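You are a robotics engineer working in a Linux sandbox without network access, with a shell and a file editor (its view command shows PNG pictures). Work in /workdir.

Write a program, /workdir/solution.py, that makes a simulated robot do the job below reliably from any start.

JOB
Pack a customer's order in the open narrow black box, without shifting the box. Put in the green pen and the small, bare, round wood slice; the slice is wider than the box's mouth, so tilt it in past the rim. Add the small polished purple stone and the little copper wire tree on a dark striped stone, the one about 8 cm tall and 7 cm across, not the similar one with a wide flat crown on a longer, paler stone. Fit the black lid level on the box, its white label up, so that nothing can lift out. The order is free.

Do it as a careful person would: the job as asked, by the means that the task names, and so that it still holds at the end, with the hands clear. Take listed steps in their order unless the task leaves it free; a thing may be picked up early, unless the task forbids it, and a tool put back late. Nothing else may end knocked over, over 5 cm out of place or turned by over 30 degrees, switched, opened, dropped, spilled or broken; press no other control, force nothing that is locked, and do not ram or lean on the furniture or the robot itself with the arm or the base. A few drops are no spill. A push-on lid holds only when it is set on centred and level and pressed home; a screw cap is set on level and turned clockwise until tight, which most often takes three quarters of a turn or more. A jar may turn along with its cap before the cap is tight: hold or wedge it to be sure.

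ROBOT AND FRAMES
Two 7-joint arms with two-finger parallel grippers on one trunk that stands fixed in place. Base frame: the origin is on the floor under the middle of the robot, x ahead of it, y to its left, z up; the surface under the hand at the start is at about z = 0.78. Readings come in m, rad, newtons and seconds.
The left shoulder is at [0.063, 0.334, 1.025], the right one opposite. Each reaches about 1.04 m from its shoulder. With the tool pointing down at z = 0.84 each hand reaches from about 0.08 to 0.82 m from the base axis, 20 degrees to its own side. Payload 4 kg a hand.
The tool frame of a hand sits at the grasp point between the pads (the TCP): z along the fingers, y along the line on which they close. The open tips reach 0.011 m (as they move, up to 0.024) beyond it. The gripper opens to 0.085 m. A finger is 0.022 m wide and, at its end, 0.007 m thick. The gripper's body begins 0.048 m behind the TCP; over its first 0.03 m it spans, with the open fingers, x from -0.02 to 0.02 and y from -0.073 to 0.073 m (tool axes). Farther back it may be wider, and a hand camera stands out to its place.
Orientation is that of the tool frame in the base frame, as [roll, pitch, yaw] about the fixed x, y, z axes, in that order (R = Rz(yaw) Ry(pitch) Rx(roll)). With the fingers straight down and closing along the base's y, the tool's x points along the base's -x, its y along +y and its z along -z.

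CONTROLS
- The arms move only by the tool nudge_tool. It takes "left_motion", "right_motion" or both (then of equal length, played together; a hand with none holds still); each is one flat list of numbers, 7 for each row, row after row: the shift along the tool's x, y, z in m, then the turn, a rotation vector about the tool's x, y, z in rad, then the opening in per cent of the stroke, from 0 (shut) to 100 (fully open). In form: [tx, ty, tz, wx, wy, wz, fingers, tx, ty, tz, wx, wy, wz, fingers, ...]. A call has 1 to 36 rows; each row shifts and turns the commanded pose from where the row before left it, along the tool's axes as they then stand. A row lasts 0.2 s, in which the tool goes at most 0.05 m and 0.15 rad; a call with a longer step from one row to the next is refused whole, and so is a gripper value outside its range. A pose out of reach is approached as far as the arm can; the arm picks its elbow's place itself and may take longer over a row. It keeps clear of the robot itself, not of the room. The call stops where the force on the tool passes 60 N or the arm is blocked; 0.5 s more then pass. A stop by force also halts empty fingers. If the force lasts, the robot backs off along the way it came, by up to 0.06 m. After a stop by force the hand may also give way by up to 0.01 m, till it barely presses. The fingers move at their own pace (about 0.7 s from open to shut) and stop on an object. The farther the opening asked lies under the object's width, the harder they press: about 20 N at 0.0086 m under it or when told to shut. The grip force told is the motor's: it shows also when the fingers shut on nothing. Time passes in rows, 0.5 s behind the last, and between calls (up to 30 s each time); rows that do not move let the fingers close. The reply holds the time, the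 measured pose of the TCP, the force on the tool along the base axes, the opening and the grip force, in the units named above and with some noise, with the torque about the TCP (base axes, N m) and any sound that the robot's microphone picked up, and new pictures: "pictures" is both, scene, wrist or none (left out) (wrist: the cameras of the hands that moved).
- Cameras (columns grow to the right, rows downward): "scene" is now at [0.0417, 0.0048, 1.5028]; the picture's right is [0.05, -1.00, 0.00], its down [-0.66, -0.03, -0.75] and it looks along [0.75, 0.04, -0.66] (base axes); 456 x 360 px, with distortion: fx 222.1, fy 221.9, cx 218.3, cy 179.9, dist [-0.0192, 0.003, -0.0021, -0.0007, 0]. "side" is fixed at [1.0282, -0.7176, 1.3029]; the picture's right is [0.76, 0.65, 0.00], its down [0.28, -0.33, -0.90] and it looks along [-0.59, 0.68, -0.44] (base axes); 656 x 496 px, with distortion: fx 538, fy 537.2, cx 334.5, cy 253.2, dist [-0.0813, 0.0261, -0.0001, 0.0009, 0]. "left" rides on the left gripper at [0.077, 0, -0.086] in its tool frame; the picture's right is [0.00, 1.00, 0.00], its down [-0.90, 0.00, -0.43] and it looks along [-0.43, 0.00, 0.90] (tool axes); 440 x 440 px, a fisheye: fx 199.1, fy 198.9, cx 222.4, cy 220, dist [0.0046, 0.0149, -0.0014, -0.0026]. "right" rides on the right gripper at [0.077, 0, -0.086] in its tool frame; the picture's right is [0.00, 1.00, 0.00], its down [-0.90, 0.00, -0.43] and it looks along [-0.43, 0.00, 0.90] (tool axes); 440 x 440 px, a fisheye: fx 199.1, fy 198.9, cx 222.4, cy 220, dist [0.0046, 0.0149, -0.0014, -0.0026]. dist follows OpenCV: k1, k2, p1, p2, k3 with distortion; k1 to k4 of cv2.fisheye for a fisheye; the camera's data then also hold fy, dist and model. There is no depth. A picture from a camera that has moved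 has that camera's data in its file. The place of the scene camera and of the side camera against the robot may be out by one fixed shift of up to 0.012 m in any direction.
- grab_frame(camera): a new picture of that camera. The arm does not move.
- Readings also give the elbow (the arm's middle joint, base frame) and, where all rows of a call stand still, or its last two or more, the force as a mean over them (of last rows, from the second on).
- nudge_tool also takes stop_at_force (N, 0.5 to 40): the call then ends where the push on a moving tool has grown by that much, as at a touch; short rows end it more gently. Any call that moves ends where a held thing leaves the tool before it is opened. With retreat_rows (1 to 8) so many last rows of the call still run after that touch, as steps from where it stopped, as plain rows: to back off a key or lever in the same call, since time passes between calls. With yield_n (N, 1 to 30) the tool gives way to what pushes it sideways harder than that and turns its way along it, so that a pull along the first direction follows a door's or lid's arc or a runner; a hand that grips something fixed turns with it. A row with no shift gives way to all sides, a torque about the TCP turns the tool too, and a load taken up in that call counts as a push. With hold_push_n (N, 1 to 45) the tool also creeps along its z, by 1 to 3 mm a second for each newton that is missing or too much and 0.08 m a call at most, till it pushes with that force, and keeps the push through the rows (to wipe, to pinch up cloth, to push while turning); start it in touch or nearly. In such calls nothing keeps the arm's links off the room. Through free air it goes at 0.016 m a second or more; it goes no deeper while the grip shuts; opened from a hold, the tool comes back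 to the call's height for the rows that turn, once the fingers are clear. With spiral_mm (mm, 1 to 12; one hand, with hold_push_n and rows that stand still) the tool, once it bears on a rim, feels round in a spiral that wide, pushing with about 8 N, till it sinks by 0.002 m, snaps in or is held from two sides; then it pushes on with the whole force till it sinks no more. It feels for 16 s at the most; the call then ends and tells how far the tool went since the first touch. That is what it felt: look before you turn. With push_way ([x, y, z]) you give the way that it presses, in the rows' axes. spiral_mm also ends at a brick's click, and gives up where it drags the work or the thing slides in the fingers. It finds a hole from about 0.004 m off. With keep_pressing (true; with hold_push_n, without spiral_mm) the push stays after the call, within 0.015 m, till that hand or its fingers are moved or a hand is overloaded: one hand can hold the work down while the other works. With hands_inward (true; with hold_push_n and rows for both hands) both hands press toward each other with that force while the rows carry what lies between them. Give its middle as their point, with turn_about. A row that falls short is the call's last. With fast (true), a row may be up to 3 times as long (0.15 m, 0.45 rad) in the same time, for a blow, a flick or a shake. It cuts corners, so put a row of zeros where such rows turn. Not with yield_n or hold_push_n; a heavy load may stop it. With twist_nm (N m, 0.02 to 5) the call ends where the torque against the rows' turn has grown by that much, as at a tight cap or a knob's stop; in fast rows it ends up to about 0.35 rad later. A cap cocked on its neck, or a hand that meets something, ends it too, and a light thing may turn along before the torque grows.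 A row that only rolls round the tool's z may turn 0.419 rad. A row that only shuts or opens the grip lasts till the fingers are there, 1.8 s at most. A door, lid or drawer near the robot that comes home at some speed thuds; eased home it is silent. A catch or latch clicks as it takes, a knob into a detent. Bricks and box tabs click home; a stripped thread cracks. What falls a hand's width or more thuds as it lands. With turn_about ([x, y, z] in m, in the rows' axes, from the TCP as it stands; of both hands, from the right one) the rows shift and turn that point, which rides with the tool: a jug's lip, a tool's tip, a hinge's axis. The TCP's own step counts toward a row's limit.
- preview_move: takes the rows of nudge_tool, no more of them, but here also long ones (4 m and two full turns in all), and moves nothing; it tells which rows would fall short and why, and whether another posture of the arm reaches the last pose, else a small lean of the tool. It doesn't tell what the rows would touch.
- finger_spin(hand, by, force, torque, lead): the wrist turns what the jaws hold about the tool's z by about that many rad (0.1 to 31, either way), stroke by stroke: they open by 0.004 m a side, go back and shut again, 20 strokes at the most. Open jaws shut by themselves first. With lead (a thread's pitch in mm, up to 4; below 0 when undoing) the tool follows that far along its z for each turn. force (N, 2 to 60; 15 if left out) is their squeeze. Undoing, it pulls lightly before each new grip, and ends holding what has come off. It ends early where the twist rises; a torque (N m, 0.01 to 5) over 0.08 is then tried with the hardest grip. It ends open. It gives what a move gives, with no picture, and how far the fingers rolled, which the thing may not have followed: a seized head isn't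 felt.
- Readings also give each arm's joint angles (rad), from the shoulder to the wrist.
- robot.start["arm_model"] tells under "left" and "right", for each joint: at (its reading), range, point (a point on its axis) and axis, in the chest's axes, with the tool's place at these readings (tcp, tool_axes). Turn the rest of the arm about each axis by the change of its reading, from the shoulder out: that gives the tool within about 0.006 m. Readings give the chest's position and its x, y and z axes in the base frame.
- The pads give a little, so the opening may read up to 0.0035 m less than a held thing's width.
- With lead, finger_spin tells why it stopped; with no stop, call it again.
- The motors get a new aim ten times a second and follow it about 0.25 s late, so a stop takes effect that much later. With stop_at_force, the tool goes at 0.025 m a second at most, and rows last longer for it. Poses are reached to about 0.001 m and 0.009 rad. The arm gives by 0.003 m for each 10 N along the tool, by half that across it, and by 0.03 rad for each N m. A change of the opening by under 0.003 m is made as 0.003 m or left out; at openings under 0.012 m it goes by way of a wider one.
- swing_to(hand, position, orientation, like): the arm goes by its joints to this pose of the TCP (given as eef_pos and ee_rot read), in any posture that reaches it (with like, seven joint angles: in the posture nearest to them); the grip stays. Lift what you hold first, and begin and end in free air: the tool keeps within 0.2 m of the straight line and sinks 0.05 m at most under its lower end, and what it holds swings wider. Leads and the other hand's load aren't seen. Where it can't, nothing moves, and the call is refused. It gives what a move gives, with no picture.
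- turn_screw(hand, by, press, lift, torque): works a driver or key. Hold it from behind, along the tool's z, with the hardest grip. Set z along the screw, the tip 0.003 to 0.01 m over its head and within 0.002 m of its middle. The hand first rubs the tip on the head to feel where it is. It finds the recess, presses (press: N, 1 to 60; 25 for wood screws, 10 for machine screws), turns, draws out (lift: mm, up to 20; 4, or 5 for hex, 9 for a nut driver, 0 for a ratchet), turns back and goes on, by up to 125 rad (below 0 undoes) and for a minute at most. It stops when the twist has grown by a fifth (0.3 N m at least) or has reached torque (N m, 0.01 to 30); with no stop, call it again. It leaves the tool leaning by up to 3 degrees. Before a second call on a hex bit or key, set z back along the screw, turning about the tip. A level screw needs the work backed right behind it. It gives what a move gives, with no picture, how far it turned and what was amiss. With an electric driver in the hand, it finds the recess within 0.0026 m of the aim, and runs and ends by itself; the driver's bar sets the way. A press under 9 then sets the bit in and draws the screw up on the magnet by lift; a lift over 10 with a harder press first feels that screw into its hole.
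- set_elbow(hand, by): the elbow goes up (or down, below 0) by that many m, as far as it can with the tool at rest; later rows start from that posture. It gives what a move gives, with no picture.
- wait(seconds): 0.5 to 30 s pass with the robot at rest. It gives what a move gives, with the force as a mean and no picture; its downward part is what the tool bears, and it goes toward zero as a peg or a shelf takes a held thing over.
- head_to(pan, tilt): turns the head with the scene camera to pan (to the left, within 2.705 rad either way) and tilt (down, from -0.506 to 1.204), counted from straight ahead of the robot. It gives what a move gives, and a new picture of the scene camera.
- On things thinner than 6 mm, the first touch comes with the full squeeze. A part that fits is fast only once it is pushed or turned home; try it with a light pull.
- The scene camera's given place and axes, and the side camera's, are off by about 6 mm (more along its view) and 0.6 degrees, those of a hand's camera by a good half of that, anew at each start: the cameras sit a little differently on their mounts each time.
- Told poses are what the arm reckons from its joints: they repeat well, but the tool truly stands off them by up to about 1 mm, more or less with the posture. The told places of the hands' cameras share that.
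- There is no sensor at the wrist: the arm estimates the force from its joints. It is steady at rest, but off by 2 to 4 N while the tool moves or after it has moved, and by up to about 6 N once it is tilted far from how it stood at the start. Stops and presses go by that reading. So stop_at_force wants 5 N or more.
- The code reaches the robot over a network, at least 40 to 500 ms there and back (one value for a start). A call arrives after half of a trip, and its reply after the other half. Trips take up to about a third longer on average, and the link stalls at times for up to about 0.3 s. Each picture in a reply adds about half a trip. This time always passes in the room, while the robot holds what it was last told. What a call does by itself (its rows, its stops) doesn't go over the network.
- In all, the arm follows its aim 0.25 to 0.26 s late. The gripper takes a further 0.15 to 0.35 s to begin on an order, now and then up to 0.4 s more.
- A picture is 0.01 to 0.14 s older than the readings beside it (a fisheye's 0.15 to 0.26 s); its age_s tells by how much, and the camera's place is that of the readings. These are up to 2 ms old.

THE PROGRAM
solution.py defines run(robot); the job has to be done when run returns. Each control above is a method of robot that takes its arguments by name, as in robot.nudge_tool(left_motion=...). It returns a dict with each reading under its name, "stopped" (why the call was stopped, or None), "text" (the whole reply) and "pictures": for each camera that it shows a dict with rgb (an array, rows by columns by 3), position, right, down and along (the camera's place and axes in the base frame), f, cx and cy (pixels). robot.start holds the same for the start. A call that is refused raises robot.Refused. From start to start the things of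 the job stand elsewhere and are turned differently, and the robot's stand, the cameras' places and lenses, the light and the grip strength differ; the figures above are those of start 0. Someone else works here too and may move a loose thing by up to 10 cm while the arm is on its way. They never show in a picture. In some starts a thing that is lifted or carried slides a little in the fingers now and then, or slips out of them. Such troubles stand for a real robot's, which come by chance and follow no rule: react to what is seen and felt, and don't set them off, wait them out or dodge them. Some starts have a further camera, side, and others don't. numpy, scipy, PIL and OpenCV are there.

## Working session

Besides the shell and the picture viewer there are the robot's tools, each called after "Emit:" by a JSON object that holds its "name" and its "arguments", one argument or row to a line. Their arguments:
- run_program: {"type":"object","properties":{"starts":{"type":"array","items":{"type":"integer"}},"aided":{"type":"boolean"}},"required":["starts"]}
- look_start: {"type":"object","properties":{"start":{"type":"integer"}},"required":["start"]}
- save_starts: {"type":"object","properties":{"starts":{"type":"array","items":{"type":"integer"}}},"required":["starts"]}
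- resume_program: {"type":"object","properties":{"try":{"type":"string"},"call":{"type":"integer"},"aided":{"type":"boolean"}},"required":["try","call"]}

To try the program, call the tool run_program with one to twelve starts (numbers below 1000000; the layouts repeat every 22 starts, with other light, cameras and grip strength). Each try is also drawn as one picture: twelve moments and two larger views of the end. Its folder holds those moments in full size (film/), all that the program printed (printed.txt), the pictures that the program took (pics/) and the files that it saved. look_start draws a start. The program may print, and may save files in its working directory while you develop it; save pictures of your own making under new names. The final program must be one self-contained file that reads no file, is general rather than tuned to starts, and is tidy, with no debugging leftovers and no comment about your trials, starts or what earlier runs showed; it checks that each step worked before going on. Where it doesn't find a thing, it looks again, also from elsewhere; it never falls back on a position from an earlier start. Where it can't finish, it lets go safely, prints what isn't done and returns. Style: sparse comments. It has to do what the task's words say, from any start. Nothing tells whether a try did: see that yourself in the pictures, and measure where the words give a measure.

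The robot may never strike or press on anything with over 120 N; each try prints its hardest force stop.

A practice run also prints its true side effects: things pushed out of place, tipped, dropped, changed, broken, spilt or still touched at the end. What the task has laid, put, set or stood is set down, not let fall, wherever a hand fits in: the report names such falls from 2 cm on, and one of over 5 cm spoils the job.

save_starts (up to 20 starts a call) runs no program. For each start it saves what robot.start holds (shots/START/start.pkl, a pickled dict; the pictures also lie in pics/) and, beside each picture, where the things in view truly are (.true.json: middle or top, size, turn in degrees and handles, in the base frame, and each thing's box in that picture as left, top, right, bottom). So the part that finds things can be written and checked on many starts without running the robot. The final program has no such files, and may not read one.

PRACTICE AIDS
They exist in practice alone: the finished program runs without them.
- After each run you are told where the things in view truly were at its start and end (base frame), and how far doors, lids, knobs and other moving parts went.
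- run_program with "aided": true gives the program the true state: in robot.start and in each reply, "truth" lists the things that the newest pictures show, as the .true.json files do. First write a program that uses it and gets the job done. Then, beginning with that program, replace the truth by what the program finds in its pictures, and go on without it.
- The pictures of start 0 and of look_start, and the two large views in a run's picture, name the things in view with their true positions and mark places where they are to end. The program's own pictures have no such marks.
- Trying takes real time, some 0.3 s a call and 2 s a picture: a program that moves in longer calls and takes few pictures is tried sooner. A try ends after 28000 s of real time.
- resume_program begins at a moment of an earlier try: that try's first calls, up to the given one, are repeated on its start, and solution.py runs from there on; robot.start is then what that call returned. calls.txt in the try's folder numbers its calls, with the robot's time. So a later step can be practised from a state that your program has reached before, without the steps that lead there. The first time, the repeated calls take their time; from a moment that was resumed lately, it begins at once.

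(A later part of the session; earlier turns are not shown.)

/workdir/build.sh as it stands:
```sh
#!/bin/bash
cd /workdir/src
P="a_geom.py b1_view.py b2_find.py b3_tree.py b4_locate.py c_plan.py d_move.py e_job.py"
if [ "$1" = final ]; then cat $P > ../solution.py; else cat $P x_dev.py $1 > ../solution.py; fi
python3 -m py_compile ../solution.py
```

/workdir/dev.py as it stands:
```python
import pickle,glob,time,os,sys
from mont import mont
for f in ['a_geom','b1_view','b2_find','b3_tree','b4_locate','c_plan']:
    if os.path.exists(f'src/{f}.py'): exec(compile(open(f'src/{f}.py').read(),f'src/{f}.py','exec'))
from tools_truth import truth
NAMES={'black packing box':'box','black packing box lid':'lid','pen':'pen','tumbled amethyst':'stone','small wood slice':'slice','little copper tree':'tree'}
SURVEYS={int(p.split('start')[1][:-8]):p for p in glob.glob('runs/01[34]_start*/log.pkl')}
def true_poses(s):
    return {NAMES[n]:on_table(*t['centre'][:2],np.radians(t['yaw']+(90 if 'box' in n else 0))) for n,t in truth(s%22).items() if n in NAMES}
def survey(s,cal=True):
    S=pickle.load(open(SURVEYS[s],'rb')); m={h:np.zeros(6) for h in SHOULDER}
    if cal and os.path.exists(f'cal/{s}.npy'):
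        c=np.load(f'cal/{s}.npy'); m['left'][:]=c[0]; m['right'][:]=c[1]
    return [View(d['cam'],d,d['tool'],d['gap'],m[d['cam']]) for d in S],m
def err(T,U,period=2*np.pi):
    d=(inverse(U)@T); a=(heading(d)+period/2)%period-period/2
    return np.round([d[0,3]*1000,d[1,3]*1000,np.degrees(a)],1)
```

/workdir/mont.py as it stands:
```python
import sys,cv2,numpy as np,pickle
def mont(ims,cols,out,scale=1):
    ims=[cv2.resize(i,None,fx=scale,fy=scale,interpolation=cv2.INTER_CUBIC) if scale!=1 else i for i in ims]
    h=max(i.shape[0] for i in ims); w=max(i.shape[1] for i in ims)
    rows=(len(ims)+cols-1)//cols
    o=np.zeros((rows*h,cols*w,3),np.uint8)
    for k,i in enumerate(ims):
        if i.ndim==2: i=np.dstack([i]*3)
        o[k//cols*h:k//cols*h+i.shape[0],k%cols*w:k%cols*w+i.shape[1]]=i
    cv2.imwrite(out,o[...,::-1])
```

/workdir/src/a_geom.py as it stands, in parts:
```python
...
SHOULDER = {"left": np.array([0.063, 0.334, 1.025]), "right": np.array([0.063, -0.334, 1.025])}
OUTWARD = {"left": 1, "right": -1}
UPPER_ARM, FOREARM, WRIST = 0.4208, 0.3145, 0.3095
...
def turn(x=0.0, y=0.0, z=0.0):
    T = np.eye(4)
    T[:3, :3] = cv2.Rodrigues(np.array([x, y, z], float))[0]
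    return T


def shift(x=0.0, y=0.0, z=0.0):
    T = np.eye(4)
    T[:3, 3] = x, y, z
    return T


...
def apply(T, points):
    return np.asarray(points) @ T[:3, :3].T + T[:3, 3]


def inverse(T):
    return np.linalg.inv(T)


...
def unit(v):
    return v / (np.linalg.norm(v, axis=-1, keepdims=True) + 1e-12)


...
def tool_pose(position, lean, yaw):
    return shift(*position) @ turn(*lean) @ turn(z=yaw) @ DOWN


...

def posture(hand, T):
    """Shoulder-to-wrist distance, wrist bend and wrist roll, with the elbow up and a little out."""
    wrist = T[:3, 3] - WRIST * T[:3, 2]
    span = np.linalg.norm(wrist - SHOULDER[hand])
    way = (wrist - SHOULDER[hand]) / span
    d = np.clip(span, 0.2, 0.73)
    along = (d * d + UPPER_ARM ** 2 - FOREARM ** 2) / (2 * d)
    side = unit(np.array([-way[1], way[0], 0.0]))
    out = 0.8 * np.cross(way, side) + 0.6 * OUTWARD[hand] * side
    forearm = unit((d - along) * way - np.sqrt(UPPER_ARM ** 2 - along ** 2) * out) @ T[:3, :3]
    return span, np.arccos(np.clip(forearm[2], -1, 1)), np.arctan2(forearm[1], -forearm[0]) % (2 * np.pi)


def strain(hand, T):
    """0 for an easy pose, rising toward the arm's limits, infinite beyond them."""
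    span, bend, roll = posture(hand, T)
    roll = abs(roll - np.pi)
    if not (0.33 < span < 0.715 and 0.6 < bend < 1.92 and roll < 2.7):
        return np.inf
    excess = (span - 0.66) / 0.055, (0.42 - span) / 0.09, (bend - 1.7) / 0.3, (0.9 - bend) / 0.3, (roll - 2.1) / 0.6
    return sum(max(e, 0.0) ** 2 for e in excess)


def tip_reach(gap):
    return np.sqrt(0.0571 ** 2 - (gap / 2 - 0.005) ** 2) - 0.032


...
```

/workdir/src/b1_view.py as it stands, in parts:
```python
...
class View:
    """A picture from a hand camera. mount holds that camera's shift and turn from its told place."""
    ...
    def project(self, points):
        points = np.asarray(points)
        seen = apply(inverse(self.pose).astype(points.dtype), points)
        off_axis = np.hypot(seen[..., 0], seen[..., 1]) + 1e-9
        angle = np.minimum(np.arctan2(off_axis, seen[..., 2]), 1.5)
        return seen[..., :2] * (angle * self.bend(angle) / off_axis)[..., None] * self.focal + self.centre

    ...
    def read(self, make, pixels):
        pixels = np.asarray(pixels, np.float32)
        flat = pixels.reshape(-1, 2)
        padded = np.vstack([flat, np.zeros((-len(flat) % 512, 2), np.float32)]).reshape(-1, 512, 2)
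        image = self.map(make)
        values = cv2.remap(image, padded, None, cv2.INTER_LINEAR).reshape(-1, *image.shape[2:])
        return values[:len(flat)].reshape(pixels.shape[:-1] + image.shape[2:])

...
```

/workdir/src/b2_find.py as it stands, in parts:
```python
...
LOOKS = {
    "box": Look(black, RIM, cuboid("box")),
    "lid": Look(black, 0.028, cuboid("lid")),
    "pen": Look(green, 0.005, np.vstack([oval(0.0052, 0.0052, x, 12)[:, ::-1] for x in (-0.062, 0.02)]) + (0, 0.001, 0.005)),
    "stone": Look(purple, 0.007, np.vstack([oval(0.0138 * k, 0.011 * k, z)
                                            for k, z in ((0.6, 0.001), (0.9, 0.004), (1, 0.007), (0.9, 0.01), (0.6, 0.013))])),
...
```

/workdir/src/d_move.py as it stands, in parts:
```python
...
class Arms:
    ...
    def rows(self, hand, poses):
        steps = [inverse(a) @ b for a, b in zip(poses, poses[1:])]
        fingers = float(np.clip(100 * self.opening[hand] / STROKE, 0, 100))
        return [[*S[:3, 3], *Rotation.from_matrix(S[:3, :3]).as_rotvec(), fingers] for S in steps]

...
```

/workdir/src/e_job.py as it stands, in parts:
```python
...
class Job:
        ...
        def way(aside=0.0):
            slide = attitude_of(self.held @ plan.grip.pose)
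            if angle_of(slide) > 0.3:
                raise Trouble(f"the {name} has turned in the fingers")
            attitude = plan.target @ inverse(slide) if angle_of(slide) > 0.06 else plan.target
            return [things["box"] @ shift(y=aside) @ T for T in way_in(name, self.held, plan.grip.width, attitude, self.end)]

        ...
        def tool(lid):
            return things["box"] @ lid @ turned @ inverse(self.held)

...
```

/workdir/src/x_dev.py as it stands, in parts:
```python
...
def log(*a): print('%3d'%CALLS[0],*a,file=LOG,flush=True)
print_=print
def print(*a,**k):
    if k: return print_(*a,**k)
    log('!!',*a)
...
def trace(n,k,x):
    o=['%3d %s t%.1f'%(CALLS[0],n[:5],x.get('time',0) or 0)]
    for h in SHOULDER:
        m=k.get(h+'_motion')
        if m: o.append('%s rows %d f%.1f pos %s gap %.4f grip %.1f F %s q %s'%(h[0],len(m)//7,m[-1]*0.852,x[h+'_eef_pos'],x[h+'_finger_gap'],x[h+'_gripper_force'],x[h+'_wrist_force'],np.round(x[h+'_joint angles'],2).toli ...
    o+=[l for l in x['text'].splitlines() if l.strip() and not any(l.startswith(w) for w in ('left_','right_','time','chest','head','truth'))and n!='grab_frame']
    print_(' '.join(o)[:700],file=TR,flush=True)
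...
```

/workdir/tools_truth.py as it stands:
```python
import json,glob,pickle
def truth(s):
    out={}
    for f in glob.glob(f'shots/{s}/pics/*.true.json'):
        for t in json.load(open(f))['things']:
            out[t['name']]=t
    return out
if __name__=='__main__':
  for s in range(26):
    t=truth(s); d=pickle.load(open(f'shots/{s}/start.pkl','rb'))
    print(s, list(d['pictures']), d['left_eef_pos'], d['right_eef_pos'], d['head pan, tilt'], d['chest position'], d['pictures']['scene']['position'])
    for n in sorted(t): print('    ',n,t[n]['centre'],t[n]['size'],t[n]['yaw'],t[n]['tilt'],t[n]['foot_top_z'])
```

```bash
cd /workdir && sed -n '35,41p;113,150p' runs/016_start0/trace.txt | cut -c1-330; grep -v see runs/016_start0/log.txt | tail -60 | head -34
```

```text
 35 nudge t74.3 l rows 11 f35.0 pos [0.464, -0.1727, 0.8158] gap 0.0353 grip 0.1 F [-0.3, -0.1, -0.3] q [1.2, 0.83, 0.31, 1.54, 0.09, 0.44, -0.72] left joints allow a turn about the tool's z of: [4.538, -3.316]
 36 nudge t75.9 l rows 5 f35.0 pos [0.464, -0.1726, 0.8058] gap 0.0353 grip 0.2 F [-1.0, -1.1, -0.1] q [1.2, 0.84, 0.31, 1.54, 0.09, 0.42, -0.72] left joints allow a turn about the tool's z of: [4.538, -3.316] stopped in row 5 (left hand): the force on the tool changed by as much as was asked; the commanded pose now lies on the 
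 37 nudge t77.2 l rows 3 f35.0 pos [0.4642, -0.1724, 0.8077] gap 0.0353 grip 0.1 F [-1.1, -1.2, -0.8] q [1.2, 0.84, 0.31, 1.54, 0.09, 0.42, -0.72] left joints allow a turn about the tool's z of: [4.538, -3.316]
 38 nudge t79.1 l rows 4 f6.0 pos [0.464, -0.1725, 0.8072] gap 0.0089 grip 4.3 F [-0.6, -1.9, -1.5] q [1.21, 0.84, 0.32, 1.54, 0.09, 0.41, -0.74] left joints allow a turn about the tool's z of: [4.538, -3.316]
 39 nudge t85.3 l rows 4 f2.0 pos [0.464, -0.1724, 0.8071] gap 0.0089 grip 4.2 F [-0.6, -1.8, -1.6] q [1.21, 0.84, 0.32, 1.54, 0.09, 0.41, -0.74] left joints allow a turn about the tool's z of: [4.538, -3.316]
 40 nudge t87.2 l rows 4 f20.9 pos [0.464, -0.1724, 0.8072] gap 0.0209 grip 0.0 F [-0.5, -1.7, -1.7] q [1.21, 0.84, 0.32, 1.54, 0.09, 0.41, -0.74] left joints allow a turn about the tool's z of: [4.538, -3.316]
 41 nudge t90.3 l rows 12 f20.9 pos [0.4642, -0.1724, 0.9328] gap 0.0209 grip 0.1 F [-1.7, -1.0, -2.3] q [1.2, 0.66, 0.31, 1.43, 0.1, 0.7, -0.68] left joints allow a turn about the tool's z of: [4.363, -3.142]
113 nudge t279.8 l rows 12 f20.9 pos [0.4651, -0.1693, 0.9319] gap 0.0209 grip 0.1 F [-0.7, 0.0, -0.5] q [1.15, 0.64, 0.25, 1.45, 0.12, 0.68, -0.64] left joints allow a turn about the tool's z of: [4.363, -3.316]
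114 nudge t285.0 l rows 22 f20.9 pos [0.2459, 0.5188, 1.1319] gap 0.0209 grip 0.1 F [0.0, 0.3, 0.7] q [0.76, -0.45, 0.98, 1.72, 0.37, 1.67, 2.15] left joints allow a turn about the tool's z of: [1.571, -5.76]
115 nudge t288.9 r rows 16 f85.2 pos [0.5397, -0.3553, 0.9298] gap 0.0852 grip 0.0 F [0.4, -0.3, 0.4] q [-2.58, -0.78, -1.95, 1.55, -0.74, 1.32, 1.63] right joints allow a turn about the tool's z of: [5.061, -1.92]
116 grab_ t0.0
117 nudge t291.3 r rows 4 f45.0 pos [0.5396, -0.3554, 0.9299] gap 0.0451 grip 0.1 F [0.5, -0.1, 0.1] q [-2.58, -0.78, -1.95, 1.55, -0.74, 1.32, 1.63] right joints allow a turn about the tool's z of: [5.061, -1.92]
118 nudge t295.6 r rows 18 f45.0 pos [0.5368, -0.3557, 0.8518] gap 0.0451 grip 0.0 F [1.3, 0.7, 0.4] q [-2.61, -0.88, -2.02, 1.65, -0.85, 1.18, 1.74] right joints allow a turn about the tool's z of: [5.061, -1.745]
119 grab_ t0.0
120 nudge t299.0 r rows 12 f45.0 pos [0.5378, -0.3553, 0.814] gap 0.0451 grip 0.1 F [-0.2, 0.0, 0.6] q [-2.62, -0.94, -2.05, 1.69, -0.92, 1.11, 1.63] right joints allow a turn about the tool's z of: [4.887, -1.92]
121 nudge t300.6 r rows 6 f45.0 pos [0.538, -0.3555, 0.8027] gap 0.0451 grip 0.0 F [-0.4, -0.3, 2.0] q [-2.63, -0.96, -2.07, 1.7, -0.95, 1.09, 1.64] right joints allow a turn about the tool's z of: [4.887, -1.92] stopped in row 5 (right hand): the force on the tool changed by as much as was asked; the commanded pose now lies on 
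122 nudge t301.9 r rows 3 f45.0 pos [0.5376, -0.3555, 0.8059] gap 0.0451 grip 0.2 F [0.5, -0.6, 0.5] q [-2.63, -0.96, -2.06, 1.7, -0.94, 1.1, 1.64] right joints allow a turn about the tool's z of: [4.887, -1.92]
123 nudge t308.2 r rows 4 f18.0 pos [0.5376, -0.3555, 0.8058] gap 0.0221 grip 5.6 F [0.2, -0.6, 0.5] q [-2.63, -0.96, -2.06, 1.7, -0.94, 1.1, 1.64] right joints allow a turn about the tool's z of: [4.887, -1.92]
124 nudge t310.1 r rows 4 f14.0 pos [0.5376, -0.3555, 0.8058] gap 0.0221 grip 18.6 F [0.3, -0.6, 0.6] q [-2.63, -0.96, -2.06, 1.7, -0.94, 1.1, 1.64] right joints allow a turn about the tool's z of: [4.887, -1.92]
125 nudge t313.2 r rows 12 f14.0 pos [0.5369, -0.3559, 0.9306] gap 0.0221 grip 18.8 F [0.4, 0.5, 0.6] q [-2.57, -0.79, -1.92, 1.55, -0.76, 1.34, 1.51] right joints allow a turn about the tool's z of: [4.887, -1.92]
126 grab_ t0.0
127 nudge t320.0 r rows 29 f14.0 pos [0.5572, -0.0627, 0.9334] gap 0.0221 grip 18.9 F [0.1, -0.8, -0.1] q [-2.28, -0.97, -2.38, 0.87, -0.3, 1.63, 2.66] right joints allow a turn about the tool's z of: [6.109, -0.524]
128 grab_ t0.0
129 nudge t326.8 r rows 29 f14.0 pos [0.5568, -0.0617, 0.8141] gap 0.0221 grip 19.1 F [0.4, 0.0, 0.5] q [-2.26, -1.1, -2.42, 1.03, -0.34, 1.38, 2.67] right joints allow a turn about the tool's z of: [6.109, -0.698]
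130 nudge t328.6 r rows 4 f28.1 pos [0.5568, -0.0617, 0.8142] gap 0.0283 grip 0.0 F [0.2, 0.0, 0.8] q [-2.26, -1.1, -2.42, 1.03, -0.34, 1.38, 2.67] right joints allow a turn about the tool's z of: [6.109, -0.698]
131 nudge t335.1 r rows 29 f28.1 pos [0.5564, -0.0612, 0.9317] gap 0.0283 grip 0.0 F [-0.2, 0.5, 0.0] q [-2.28, -0.97, -2.39, 0.88, -0.29, 1.62, 2.67] right joints allow a turn about the tool's z of: [6.109, -0.524]
132 grab_ t0.0
133 nudge t343.4 r rows 36 f85.2 pos [0.6427, -0.3231, 0.9371] gap 0.0852 grip 0.0 F [0.3, 1.0, 1.8] q [-2.27, -0.71, -2.03, 1.96, -1.46, 0.31, 1.4] right joints allow a turn about the tool's z of: [4.363, -4.363]
134 nudge t345.9 r rows 9 f85.2 pos [0.658, -0.3663, 0.9305] gap 0.0852 grip 0.0 F [1.0, -1.1, 1.3] q [-2.37, -0.8, -1.98, 2.05, -2.15, 0.51, 1.62] right joints allow a turn about the tool's z of: [5.76, -2.618]
135 grab_ t0.0
136 nudge t347.6 r rows 4 f85.2 pos [0.658, -0.3663, 0.9306] gap 0.0852 grip 0.0 F [1.1, -1.0, 1.3] q [-2.37, -0.8, -1.98, 2.05, -2.15, 0.51, 1.62] right joints allow a turn about the tool's z of: [5.76, -2.618]
137 nudge t352.1 r rows 19 f85.2 pos [0.6577, -0.3663, 0.8464] gap 0.0852 grip 0.0 F [1.4, -0.4, 2.7] q [-2.4, -1.05, -2.01, 2.1, -2.44, 0.7, 1.73] right joints allow a turn about the tool's z of: [5.585, -2.618]
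138 grab_ t0.0
139 nudge t355.1 r rows 10 f85.2 pos [0.6582, -0.3662, 0.809] gap 0.0852 grip 0.0 F [0.9, -0.1, 1.1] q [-2.42, -1.16, -2.02, 2.09, -2.51, 0.76, 1.72] right joints allow a turn about the tool's z of: [5.585, -2.443]
140 nudge t356.6 r rows 4 f85.2 pos [0.6575, -0.3652, 0.8019] gap 0.0852 grip 0.1 F [0.8, -0.4, 1.3] q [-2.41, -1.19, -2.03, 2.1, -2.56, 0.79, 1.74] right joints allow a turn about the tool's z of: [5.585, -2.443]
141 nudge t358.5 r rows 4 f64.0 pos [0.6574, -0.3652, 0.8022] gap 0.0677 grip 18.9 F [0.7, -0.4, 1.6] q [-2.41, -1.19, -2.03, 2.1, -2.56, 0.79, 1.74] right joints allow a turn about the tool's z of: [5.585, -2.443]
142 nudge t361.7 r rows 12 f64.0 pos [0.6587, -0.3662, 0.9292] gap 0.0677 grip 19.4 F [0.5, -1.3, 0.0] q [-2.38, -0.8, -1.99, 2.06, -2.17, 0.52, 1.64] right joints allow a turn about the tool's z of: [5.76, -2.618]
143 grab_ t0.0
144 nudge t370.1 r rows 36 f64.0 pos [0.5637, -0.0863, 0.948] gap 0.0677 grip 18.5 F [1.5, 0.5, 0.4] q [-2.52, -0.88, -2.91, 0.88, -3.06, -1.63, -0.23] right joints allow a turn about the tool's z of: [2.793, -3.316]
145 nudge t372.0 r rows 6 f64.0 pos [0.5559, -0.0626, 0.9479] gap 0.0677 grip 18.8 F [1.0, 0.4, -0.9] q [-2.52, -0.96, -2.94, 0.7, -3.08, -1.78, -0.48] right joints allow a turn about the tool's z of: [2.443, -3.491]
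146 grab_ t0.0
147 nudge t373.8 r rows 4 f64.0 pos [0.5559, -0.0626, 0.9479] gap 0.0677 grip 18.8 F [0.9, 0.4, -1.0] q [-2.52, -0.96, -2.94, 0.7, -3.08, -1.78, -0.48] right joints allow a turn about the tool's z of: [2.443, -3.491]
148 nudge t380.1 r rows 36 f64.0 pos [0.4926, 0.0795, 0.9407] gap 0.0677 grip 18.4 F [0.5, -0.8, 0.6] q [-2.1, -0.82, -2.78, 1.03, -3.08, -1.34, -3.05] right hand out of reach, approached as far as the arm can: row 28 (row 28: joint 5, 7 at its end (1 is at the shoulder); short by 0.007 m and 0.105 rad) right joints allow a turn
149 nudge t381.0 r rows 6 f64.0 pos [0.4926, 0.0795, 0.9408] gap 0.0677 grip 18.7 F [0.5, -0.7, 0.7] q [-2.1, -0.82, -2.78, 1.03, -3.08, -1.34, -3.05] right hand out of reach, approached as far as the arm can: row 1 (row 1: joint 5, 7 at its end (1 is at the shoulder); short by 0.006 m and 0.087 rad) right joints allow a turn ab
150 nudge t381.9 r rows 13 f64.0 pos [0.4939, 0.0793, 0.9418] gap 0.0677 grip 18.4 F [0.5, -0.5, 0.6] q [-2.1, -0.82, -2.78, 1.02, -3.08, -1.35, -3.04] right hand out of reach, approached as far as the arm can: row 1 (row 1: joint 5, 7 at its end (1 is at the shoulder); short by 0.007 m and 0.105 rad) right joints allow a turn a
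101 PICK pen left cost 0.2 direct end -1 [ 0.516 -0.193] lean 26 w 0.01
108    stop: stopped in row 5 (left hand): the force on the tool changed by as much as was asked; the commanded pose now li
108   table -0.3
111   grasp False 0.0089 3.1
111 !! pen: the fingers missed the pen
113 PICK stone right cost 0.0 direct end -1 [ 0.539 -0.355] lean 0 w 0.022
121    stop: stopped in row 5 (right hand): the force on the tool changed by as much as was asked; the commanded pose now l
121   table 0.3
124   grasp True 0.0221 18.6
129   release stone bottom 6.1 gap 0.0221
132   in ['stone'] box [-1, 0] t0 z[0.78, 0.877] | stone [-46, 1] t0 z[0.784, 0.798]
132 PICK slice right cost 1.1 direct end -1 [ 0.667 -0.367] lean 50 w 0.068
141   grasp True 0.0677 18.9
143   inhand q 0.78 gap 0.0677 change [4.0, 0.0, -2.5] 11.8° true off [0.6, -0.2, -5.4] -14.9° tilt 0/10
146   inhand q 0.84 gap 0.0677 change [-5.2, 2.0, 0.7] 31.6° true off [0.1, 0.7, -6.2] -7.4° tilt 44/31
146 !! slice: the slice has turned in the fingers
150    REACH right goal [0.463 0.144 0.933] z [ 0.38 -0.19 -0.91] x [ 0.91 -0.08  0.4 ] posture [0.64 1.53 4.77] miss 0.178 [-2.1  -0.82 -2.78  1.02 -3.08 -1.35 -3.04]
150 Traceback (most recent call last):
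  File "solution.py", line 1258, in run
    self.advance(name)
    ~~~~~~~~~~~~^^^^^^
  File "solution.py", line 1222, in advance
    (self.put_on if name == "lid" else self.put_in)(direct)
    ~~~~~~~~~~~~~~~~~~~~~~~~~~~~~~~~~~~~~~~~~~~~~~~^^^^^^^^
  File "solution.py", line 1316, in new
    x=old(self,*a,**k)
  File "solution.py", line 1166, in put_in
    poses = way(aside)
  File "solution.py", line 1159, in way
    raise Trouble(f"the {name} has turned in the fingers")
<run_path>.Trouble: the slice has turned in the fingers

During handling of the above exception, another exception occurred:
```

```bash
cd /workdir && cat >> dev.py <<'E'
def shots(run):
    S=pickle.load(open(f'runs/{run}/log.pkl','rb'))
    for d in S: d['view']=View(d['cam'],d,d['tool'],d['gap'],d['mount'])
    return S
def show(ds,n=4,out='v/a.png',scale=1,draw=True):
    ims=[]
    for d in ds:
        im=cv2.resize(d['rgb'],None,fx=scale,fy=scale,interpolation=cv2.INTER_CUBIC); v=d['view']
        if draw and d['load'] in LOOKS:
            for p in v.project(apply(v.tool@d['held'],LOOKS[d['load']].corners)): cv2.circle(im,tuple(((p+.5)*scale).astype(int)),1,(255,0,255),-1)
        cv2.putText(im,'%d %s'%(d['call'],d['by']),(4,14),0,0.45,(255,255,0),1); ims.append(im)
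    mont(ims,n,out)
E
python3 - <<'E'
from dev import *
A=shots('015_start4'); B=shots('016_start0')
show([d for d in A if d['call'] in (42,46,63,74,76,80,266,270,283,285)]+[d for d in B if d['call'] in (143,146)])
E
```

```text
(no output)
```

View /workdir/v/a.png

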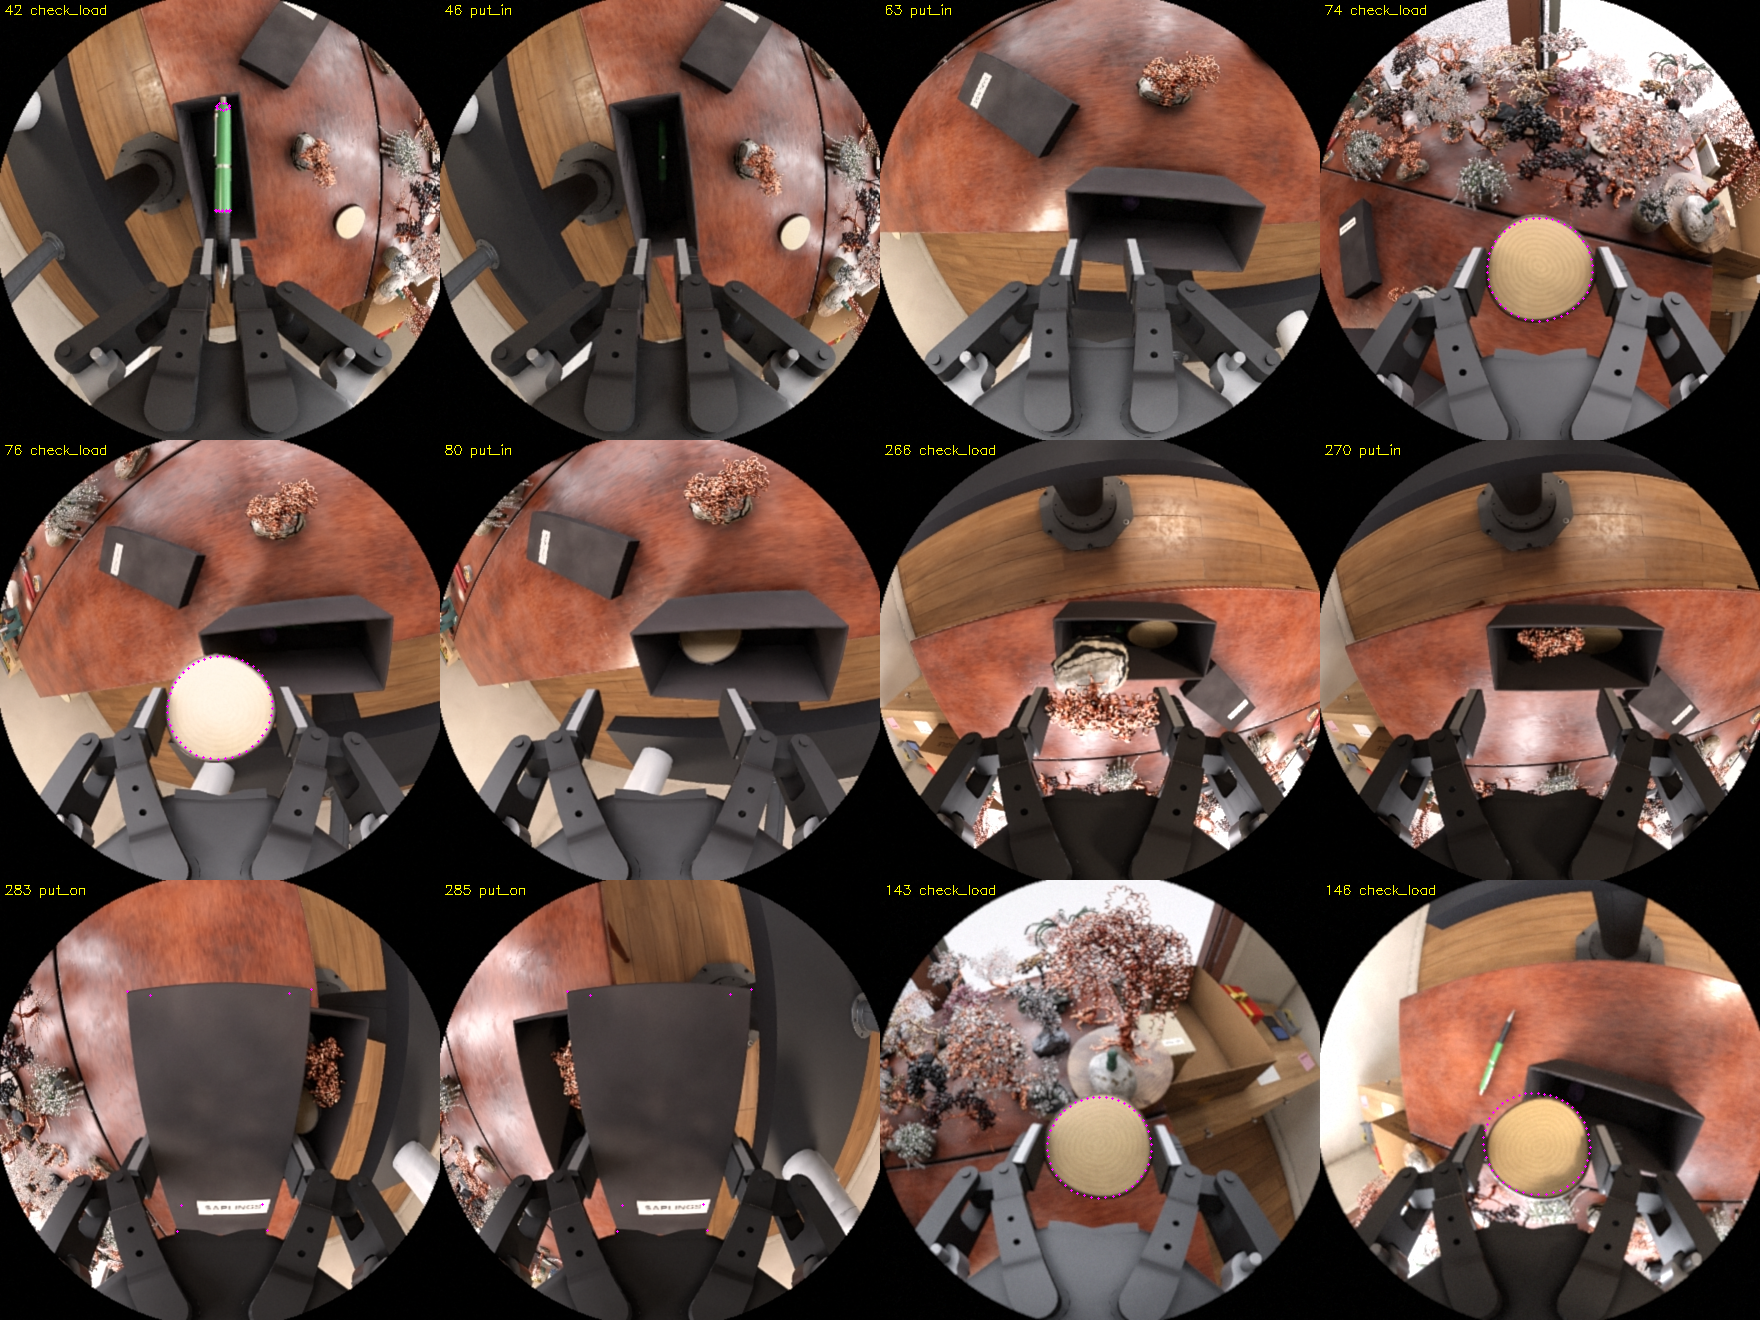

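```bash
cd /workdir && cat > src/x_test.py <<'E'

def run(robot):
    def f(mm,n=4,dz=0.0):
        r=robot.nudge_tool(left_motion=[0,0,-dz,0,0,0,mm/0.852]*n); print_(mm,n,dz,r['time'],r['left_finger_gap'],r['left_gripper_force'],r['left_wrist_force'],r['stopped'])
    f(6,1); f(6,1); 
    r=robot.wait(seconds=1); print_(r['time'],r['left_gripper_force'])
    f(0,1); f(0,1); f(25,1); f(0,1); f(0,2); f(25,1); f(7.5,1); f(7.5,2); f(25,1); f(25,1,0.0015);f(6,1); f(6,2); f(6,3,0.01); f(6,3); f(0,3); f(2,3)
E
./build.sh x_test.py
```

```text
(no output)
```

Emit:
{"name": "resume_program", "arguments": {
  "try": "016_start0",
  "call": 37,
  "aided": true
}}

```text
start 0: the program ran to its end; ended at 119 s after 19 calls; force stops 0; side effects: pen is still touched; picture: runs/017_start0/film.png
truly, at the start (base frame, m): pen middle [0.515, -0.192, 0.785], turned 157.0 degrees; black packing box middle [0.562, -0.025, 0.828], turned -9.0 degrees; small wood slice middle [0.666, -0.368, 0.787], turned -21.0 degrees; little copper tree middle [0.761, -0.004, 0.82], turned -90.0 degrees; tumbled amethyst middle [0.537, -0.356, 0.787], turned 48.0 degrees; black packing box lid middle [0.537, 0.321, 0.794], turned -24.0 degrees
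truly, at the end (base frame, m): pen middle [0.502, -0.187, 0.812], turned 157.0 degrees; black packing box middle [0.562, -0.025, 0.828], turned -9.0 degrees; small wood slice middle [0.666, -0.368, 0.787], turned -21.0 degrees; little copper tree middle [0.761, -0.004, 0.82], turned -90.0 degrees; tumbled amethyst middle [0.537, -0.356, 0.787], turned 48.0 degrees; black packing box lid middle [0.537, 0.321, 0.794], turned -24.0 degrees; small bead plant middle [0.742, -0.086, 0.815], turned -90.0 degrees; garnet chip tree middle [0.762, -0.191, 0.821], turned -90.0 degrees; bead lavender pot middle [0.757, -0.327, 0.833], turned -90.0 degrees; amber chip tree middle [0.794, -0.269, 0.862], turned -90.0 degrees; black chip tree middle [0.826, -0.137, 0.838], turned -90.0 degrees; white pitted pebble middle [0.768, -0.409, 0.822], turned -90.0 degrees; flat copper tree middle [0.758, 0.089, 0.821], turned -90.0 degrees; jade carving middle [0.77, -0.408, 0.854], turned -90.0 degrees; bronze bead tree middle [0.848, -0.037, 0.82], turned -90.0 degrees; crooked copper tree middle [0.862, -0.212, 0.845], turned -90.0 degrees
6 1 0.0 78.5 0.0089 3.6 [-0.7, -1.8, -1.5] None
6 1 0.0 79.4 0.0089 3.7 [-0.6, -1.6, -1.6] None
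81.0 3.6
0 1 0.0 86.7 0.0089 3.9 [-0.5, -1.7, -1.5] None
0 1 0.0 87.6 0.0089 3.8 [-0.6, -1.8, -1.6] None
25 1 0.0 89.1 0.0247 0.0 [-0.6, -1.6, -1.7] None
0 1 0.0 90.6 0.0089 19.7 [-0.6, -1.7, -1.4] None
0 2 0.0 91.7 0.0089 19.9 [-0.6, -1.7, -1.6] None
25 1 0.0 93.0 0.0252 0.1 [-0.6, -1.8, -1.5] None
7.5 1 0.0 94.3 0.0089 1.9 [-0.6, -1.6, -1.6] None
7.5 2 0.0 95.4 0.0089 1.7 [-0.5, -1.7, -1.6] None
25 1 0.0 96.7 0.0247 0.1 [-0.5, -1.7, -1.7] None
25 1 0.0015 97.5 0.0247 0.1 [-0.7, -2.0, -0.5] None
6 1 0.0 103.2 0.0089 5.4 [-0.6, -2.1, -0.6] None
6 2 0.0 104.3 0.0089 5.1 [-0.8, -2.1, -0.5] None
6 3 0.01 105.6 0.0089 5.6 [-0.4, -0.9, 1.3] None
6 3 0.0 106.9 0.0089 5.7 [-0.4, -0.8, 1.2] None
0 3 0.0 113.0 0.0089 4.8 [-0.2, -0.8, 1.2] None
2 3 0.0 119.1 0.0089 5.4 [-0.2, -0.8, 1.4] None
```

```bash
cd /workdir && cat > kin.py <<'E'
from dev import *
import re
M=pickle.load(open('shots/0/start.pkl','rb'))['arm_model']
def fk(h,q):
    m=M[h]; J=m['joints']; T=np.eye(4); pts=[]
    for j,a in zip(J,q):
        p=np.array(j['point']); pts.append(apply(T,p)); T=T@shift(*p)@turn(*np.array(j['axis'])*(a-j['at']))@shift(*-p)
    E=shift(*m['tcp']); E[:3,:3]=np.array(m['tool_axes']).T
    C=shift(z=1.0248)
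    return C@T@E,apply(C,np.array(pts))
def swivel(h,q):
    T,P=fk(h,q); w=T[:3,3]-WRIST*T[:3,2]; way=unit(w-SHOULDER[h]); side=unit(np.array([-way[1],way[0],0])); e=P[3]-SHOULDER[h]
    return np.arctan2(OUTWARD[h]*e@side,e@np.cross(way,side)),T
if __name__=='__main__':
    print({h:[j['range'] for j in M[h]['joints']] for h in M})
    last={}
    for l in open(f'runs/{sys.argv[1]}/trace.txt'):
        for h,q in re.findall(r' ([lr]) rows.*? q (\[.*?\])',l):
            h={'l':'left','r':'right'}[h]; q=eval(q); s,T=swivel(h,q)
            if h in last and np.abs(np.array(q)-last[h]).max()<0.35: continue
            last[h]=np.array(q); print(l[:3],h[0],np.round(T[:3,3],2),'sw %.2f'%s,q,np.round(posture(h,T),2))
E
python3 kin.py 016_start0
```

```text
Traceback (most recent call last):
  File "/workdir/kin.py", line 15, in <module>
    print({h:[j['range'] for j in M[h]['joints']] for h in M})
                                  ~~~~^^^^^^^^^^
KeyError: 'joints'
```

```bash
cd /workdir && python3 -c "
import pickle;M=pickle.load(open('shots/0/start.pkl','rb'))['arm_model'];print({k:(type(v),list(v) if hasattr(v,'keys') else v) for k,v in M.items()}); print(str(M['left'])[:900])"
```

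```text
{'left': (<class 'dict'>, ['at', 'range', 'point', 'axis', 'slides', 'tcp', 'tool_axes']), 'right': (<class 'dict'>, ['at', 'range', 'point', 'axis', 'slides', 'tcp', 'tool_axes'])}
{'at': [0.63565, 0.16755, -0.01868, 1.28282, 0.00262, 1.69018, 2.48814], 'range': [[-3.05433, 3.05433], [-2.19911, 2.19911], [-3.05433, 3.05433], [0.03491, 2.53073], [-3.05433, 3.05433], [-2.04204, 2.04204], [-3.05433, 3.05433]], 'point': [[0.06, 0.33, -0.1284], [0.0632, 0.3343, 0.0], [0.0952, 0.3186, 0.2074], [0.1195, 0.2928, 0.4149], [0.2799, 0.1619, 0.44], [0.3633, 0.0978, 0.4527], [0.3633, 0.0975, 0.2853]], 'axis': [[0.0, 0.0, -1.0], [0.5936, 0.8047, 0.0], [0.1342, -0.099, 0.986], [0.6084, 0.7936, -0.0031], [0.7881, -0.6037, 0.1203], [0.6081, 0.7938, -0.0005], [0.0006, -0.001, -1.0]], 'slides': [False, False, False, False, False, False, False], 'tcp': [0.3634, 0.0973, 0.1432], 'tool_axes': [[-1.0, 0.0003, -0.0006], [0.0003, 1.0, -0.001], [0.0006, -0.001, -1.0]]}
```

```bash
cd /workdir && python3 - <<'E'
s=open('kin.py').read()
s=s.replace("J=m['joints'];","J=[dict(point=p,axis=a,at=t) for p,a,t in zip(m['point'],m['axis'],m['at'])];").replace("    print({h:[j['range'] for j in M[h]['joints']] for h in M})\n","")
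open('kin.py','w').write(s)
E
python3 kin.py 016_start0 | cut -c1-130
```

```text
  1 l [0.25 0.52 1.13] sw 0.22 [0.07, -0.18, 0.7, 1.71, 0.11, 1.57, 2.57] [0.49 1.65 5.34]
  1 r [ 0.25 -0.52  1.13] sw -0.11 [-1.46, -0.12, -0.56, 1.68, -0.07, 1.56, 2.84] [0.49 1.65 0.95]
  2 l [0.5  0.47 1.06] sw -0.28 [0.1, 0.4, 0.64, 1.38, -0.24, 1.44, 2.47] [0.57 1.52 4.94]
  2 r [0.5  0.01 1.05] sw -0.94 [-2.08, -0.81, -1.96, 0.94, -0.75, 1.76, 1.75] [0.65 1.65 2.19]
  5 l [0.57 0.44 0.98] sw -0.33 [0.24, 0.45, 0.73, 1.63, -0.47, 0.98, 1.87] [0.51 1.05 4.05]
  5 r [ 0.57 -0.02  0.98] sw -1.07 [-1.97, -0.92, -1.78, 1.26, -0.9, 1.35, 1.28] [0.59 1.27 3.01]
  8 l [0.46 0.38 0.96] sw -0.41 [0.58, 0.42, 0.99, 1.8, -0.39, 1.12, 1.09] [0.47 1.21 3.21]
  8 r [ 0.46 -0.08  0.96] sw -1.09 [-1.89, -0.89, -1.65, 1.52, -0.89, 1.54, 0.78] [0.53 1.28 3.68]
 11 l [0.58 0.32 1.06] sw -0.55 [0.78, 0.46, 1.18, 1.53, -0.55, 1.17, 0.29] [0.54 1.21 2.43]
 11 r [ 0.58 -0.14  1.06] sw -1.25 [-2.05, -0.88, -1.46, 1.34, -1.01, 1.52, 0.2] [0.57 1.31 4.21]
 14 l [0.5  0.27 0.96] sw -0.83 [0.93, 0.71, 1.36, 1.68, -0.72, 1.35, -0.6] [0.5  1.24 1.28]
 14 r [ 0.5  -0.19  0.96] sw -1.36 [-2.12, -1.04, -1.41, 1.56, -1.04, 1.71, -0.54] [0.52 1.27 5.15]
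 20 r [ 0.47 -0.31  1.04] sw -1.11 [-2.26, -0.77, -1.45, 1.55, -0.77, 1.67, 0.31] [0.52 1.43 4.17]
 23 l [0.57 0.1  0.98] sw -0.56 [1.14, 0.59, 1.01, 1.59, -0.5, 0.9, 0.49] [0.53 1.12 2.5 ]
 23 r [ 0.57 -0.36  0.98] sw -0.81 [-2.42, -0.66, -1.77, 1.74, -0.94, 1.08, 1.44] [0.47 0.94 3.23]
 26 l [0.54 0.04 0.96] sw -0.37 [1.1, 0.54, 0.69, 1.59, -0.22, 0.82, 1.33] [0.53 1.14 3.55]
 26 r [ 0.54 -0.42  0.96] sw -0.54 [-2.66, -0.49, -2.05, 1.85, -0.81, 0.88, 2.71] [0.44 0.83 1.93]
 29 l [0.25 0.52 1.13] sw 0.85 [0.9, -0.52, 1.0, 1.72, 0.44, 1.7, 2.05] [0.49 1.64 5.34]
 29 r [ 0.25 -0.52  1.13] sw 0.42 [-2.44, 0.28, -1.98, 1.66, 0.25, 1.6, 2.4] [0.49 1.66 0.95]
 30 l [ 0.46 -0.17  0.93] sw -0.18 [1.2, 0.65, 0.31, 1.44, 0.1, 0.7, -0.67] [0.56 1.07 1.8 ]
114 l [0.25 0.52 1.13] sw 0.73 [0.76, -0.45, 0.98, 1.72, 0.37, 1.67, 2.15] [0.49 1.65 5.34]
115 r [ 0.54 -0.35  0.93] sw -0.82 [-2.58, -0.78, -1.95, 1.55, -0.74, 1.32, 1.63] [0.52 1.21 2.73]
127 r [ 0.56 -0.06  0.94] sw -0.68 [-2.28, -0.97, -2.38, 0.87, -0.3, 1.63, 2.66] [0.67 1.76 1.11]
133 r [ 0.64 -0.33  0.94] sw -0.69 [-2.27, -0.71, -2.03, 1.96, -1.46, 0.31, 1.4] [0.41 0.97 4.5 ]
134 r [ 0.66 -0.37  0.93] sw -0.77 [-2.37, -0.8, -1.98, 2.05, -2.15, 0.51, 1.62] [0.38 0.9  5.16]
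139 r [ 0.66 -0.37  0.81] sw -0.96 [-2.42, -1.16, -2.02, 2.09, -2.51, 0.76, 1.72] [0.37 1.03 5.46]
142 r [ 0.66 -0.37  0.93] sw -0.76 [-2.38, -0.8, -1.99, 2.06, -2.17, 0.52, 1.64] [0.38 0.9  5.18]
144 r [ 0.56 -0.09  0.95] sw -0.24 [-2.52, -0.88, -2.91, 0.88, -3.06, -1.63, -0.23] [0.67 1.8  0.64]
148 r [0.49 0.08 0.94] sw -0.32 [-2.1, -0.82, -2.78, 1.03, -3.08, -1.34, -3.05] [0.64 1.58 3.55]
```

```bash
cd /workdir && python3 - <<'E'
import pickle,numpy as np,glob
for h in('left','right'):
    P=np.array([[*d[h+'_eef_pos'],*d[h+'_joint angles']] for d in (pickle.load(open(f,'rb')) for f in glob.glob('shots/*/start.pkl'))]); print(h,len(P),P.min(0).round(2),P.max(0).round(2))
E
python3 - <<'E'
p='/workdir/src/a_geom.py'; s=open(p).read()
a=s.index('def posture'); b=s.index('def tip_reach')
s=s[:a]+'''def posture(hand, T):
    """With the elbow up: the span from shoulder to wrist, the wrist's bend, that bend's downward part, and its roll."""
    wrist = T[:3, 3] - WRIST * T[:3, 2]
    span = np.linalg.norm(wrist - SHOULDER[hand])
    way = (wrist - SHOULDER[hand]) / span
    d = np.clip(span, 0.2, 0.73)
    along = (d * d + UPPER_ARM ** 2 - FOREARM ** 2) / (2 * d)
    side = unit(np.array([-way[1], way[0], 0.0]))
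    forearm = unit((d - along) * way - np.sqrt(UPPER_ARM ** 2 - along ** 2) * np.cross(way, side))
    x, y, z = forearm @ T[:3, :3]
    return span, np.arccos(np.clip(z, -1, 1)), np.cross(side, forearm) @ T[:3, 2], np.arctan2(y, -x) % (2 * np.pi)


def strain(hand, T):
    """0 for an easy pose, rising toward the arm's limits, infinite beyond them."""
    span, bend, flex, roll = posture(hand, T)
    roll = abs(roll - np.pi)
    if not (0.36 < span < 0.715 and bend < 1.92 and flex > 0.25 and roll < 2.75):
        return np.inf
    excess = (span - 0.66) / 0.055, (0.44 - span) / 0.08, (bend - 1.7) / 0.3, (0.5 - flex) / 0.25, (roll - 2.1) / 0.65
    return sum(max(e, 0.0) ** 2 for e in excess)


'''+s[b:]
open(p,'w').write(s)
E
cd /workdir && python3 - <<'E'
from kin import *
for h,q in (('left',[1.2,0.65,0.0,1.44,0.0,0.7,-0.67]),('right',[-0.3,0.65,0.0,1.44,0.8,1.0,2.0]),('left',[0.3,0.65,0.0,1.44,0.8,1.0,2.0])):
    s,T=swivel(h,q); print(h,round(s,2),np.round(posture(h,T),2),np.sin(q[5])*np.cos(q[4]),np.pi+OUTWARD[h]*q[6],np.round(T[:3,3],2))
for h in SHOULDER:
    T=tool_pose((0.42,0.6*OUTWARD[h],1.0),np.zeros(3),3.14+0.6*OUTWARD[h]); print(np.round(posture(h,T),2))
    from scipy.optimize import least_squares
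    def e(q):
        E=inverse(T)@fk(h,q)[0]; return np.r_[E[:3,3],Rotation.from_matrix(E[:3,:3]).as_rotvec(),q[2]]
    print(least_squares(e,[0,.4,0,1.5,0,1.2,0]).x.round(2))
E
```

```text
left 26 [ 0.34  0.07  1.07 -0.61  0.03 -1.2   1.25 -0.    1.44  2.44] [0.47 0.3  1.2  0.71 0.36 0.15 1.52 0.3  1.77 2.91]
right 26 [ 0.33 -0.31  1.1  -0.85  0.01 -1.59  1.23  0.    1.5   2.41] [ 0.45 -0.08  1.2   0.68  0.53  0.01  1.52  0.53  1.77  2.68]
left 0.02 [0.56 0.7  0.65 2.46] 0.644217687237691 2.471592653589793 [ 0.29 -0.26  0.91]
right 0.02 [0.55 1.   0.58 1.16] 0.5862584808366281 1.1415926535897931 [ 0.56 -0.68  0.96]
left 0.02 [0.56 1.   0.59 5.13] 0.5862584808366281 5.141592653589793 [0.67 0.34 0.96]
[0.53 1.22 0.94 3.18]
[-0.65  0.38  0.    1.54 -0.    1.22  0.05]
[0.53 1.22 0.94 3.1 ]
[-0.65  0.38 -0.    1.54 -0.    1.22  0.04]
```

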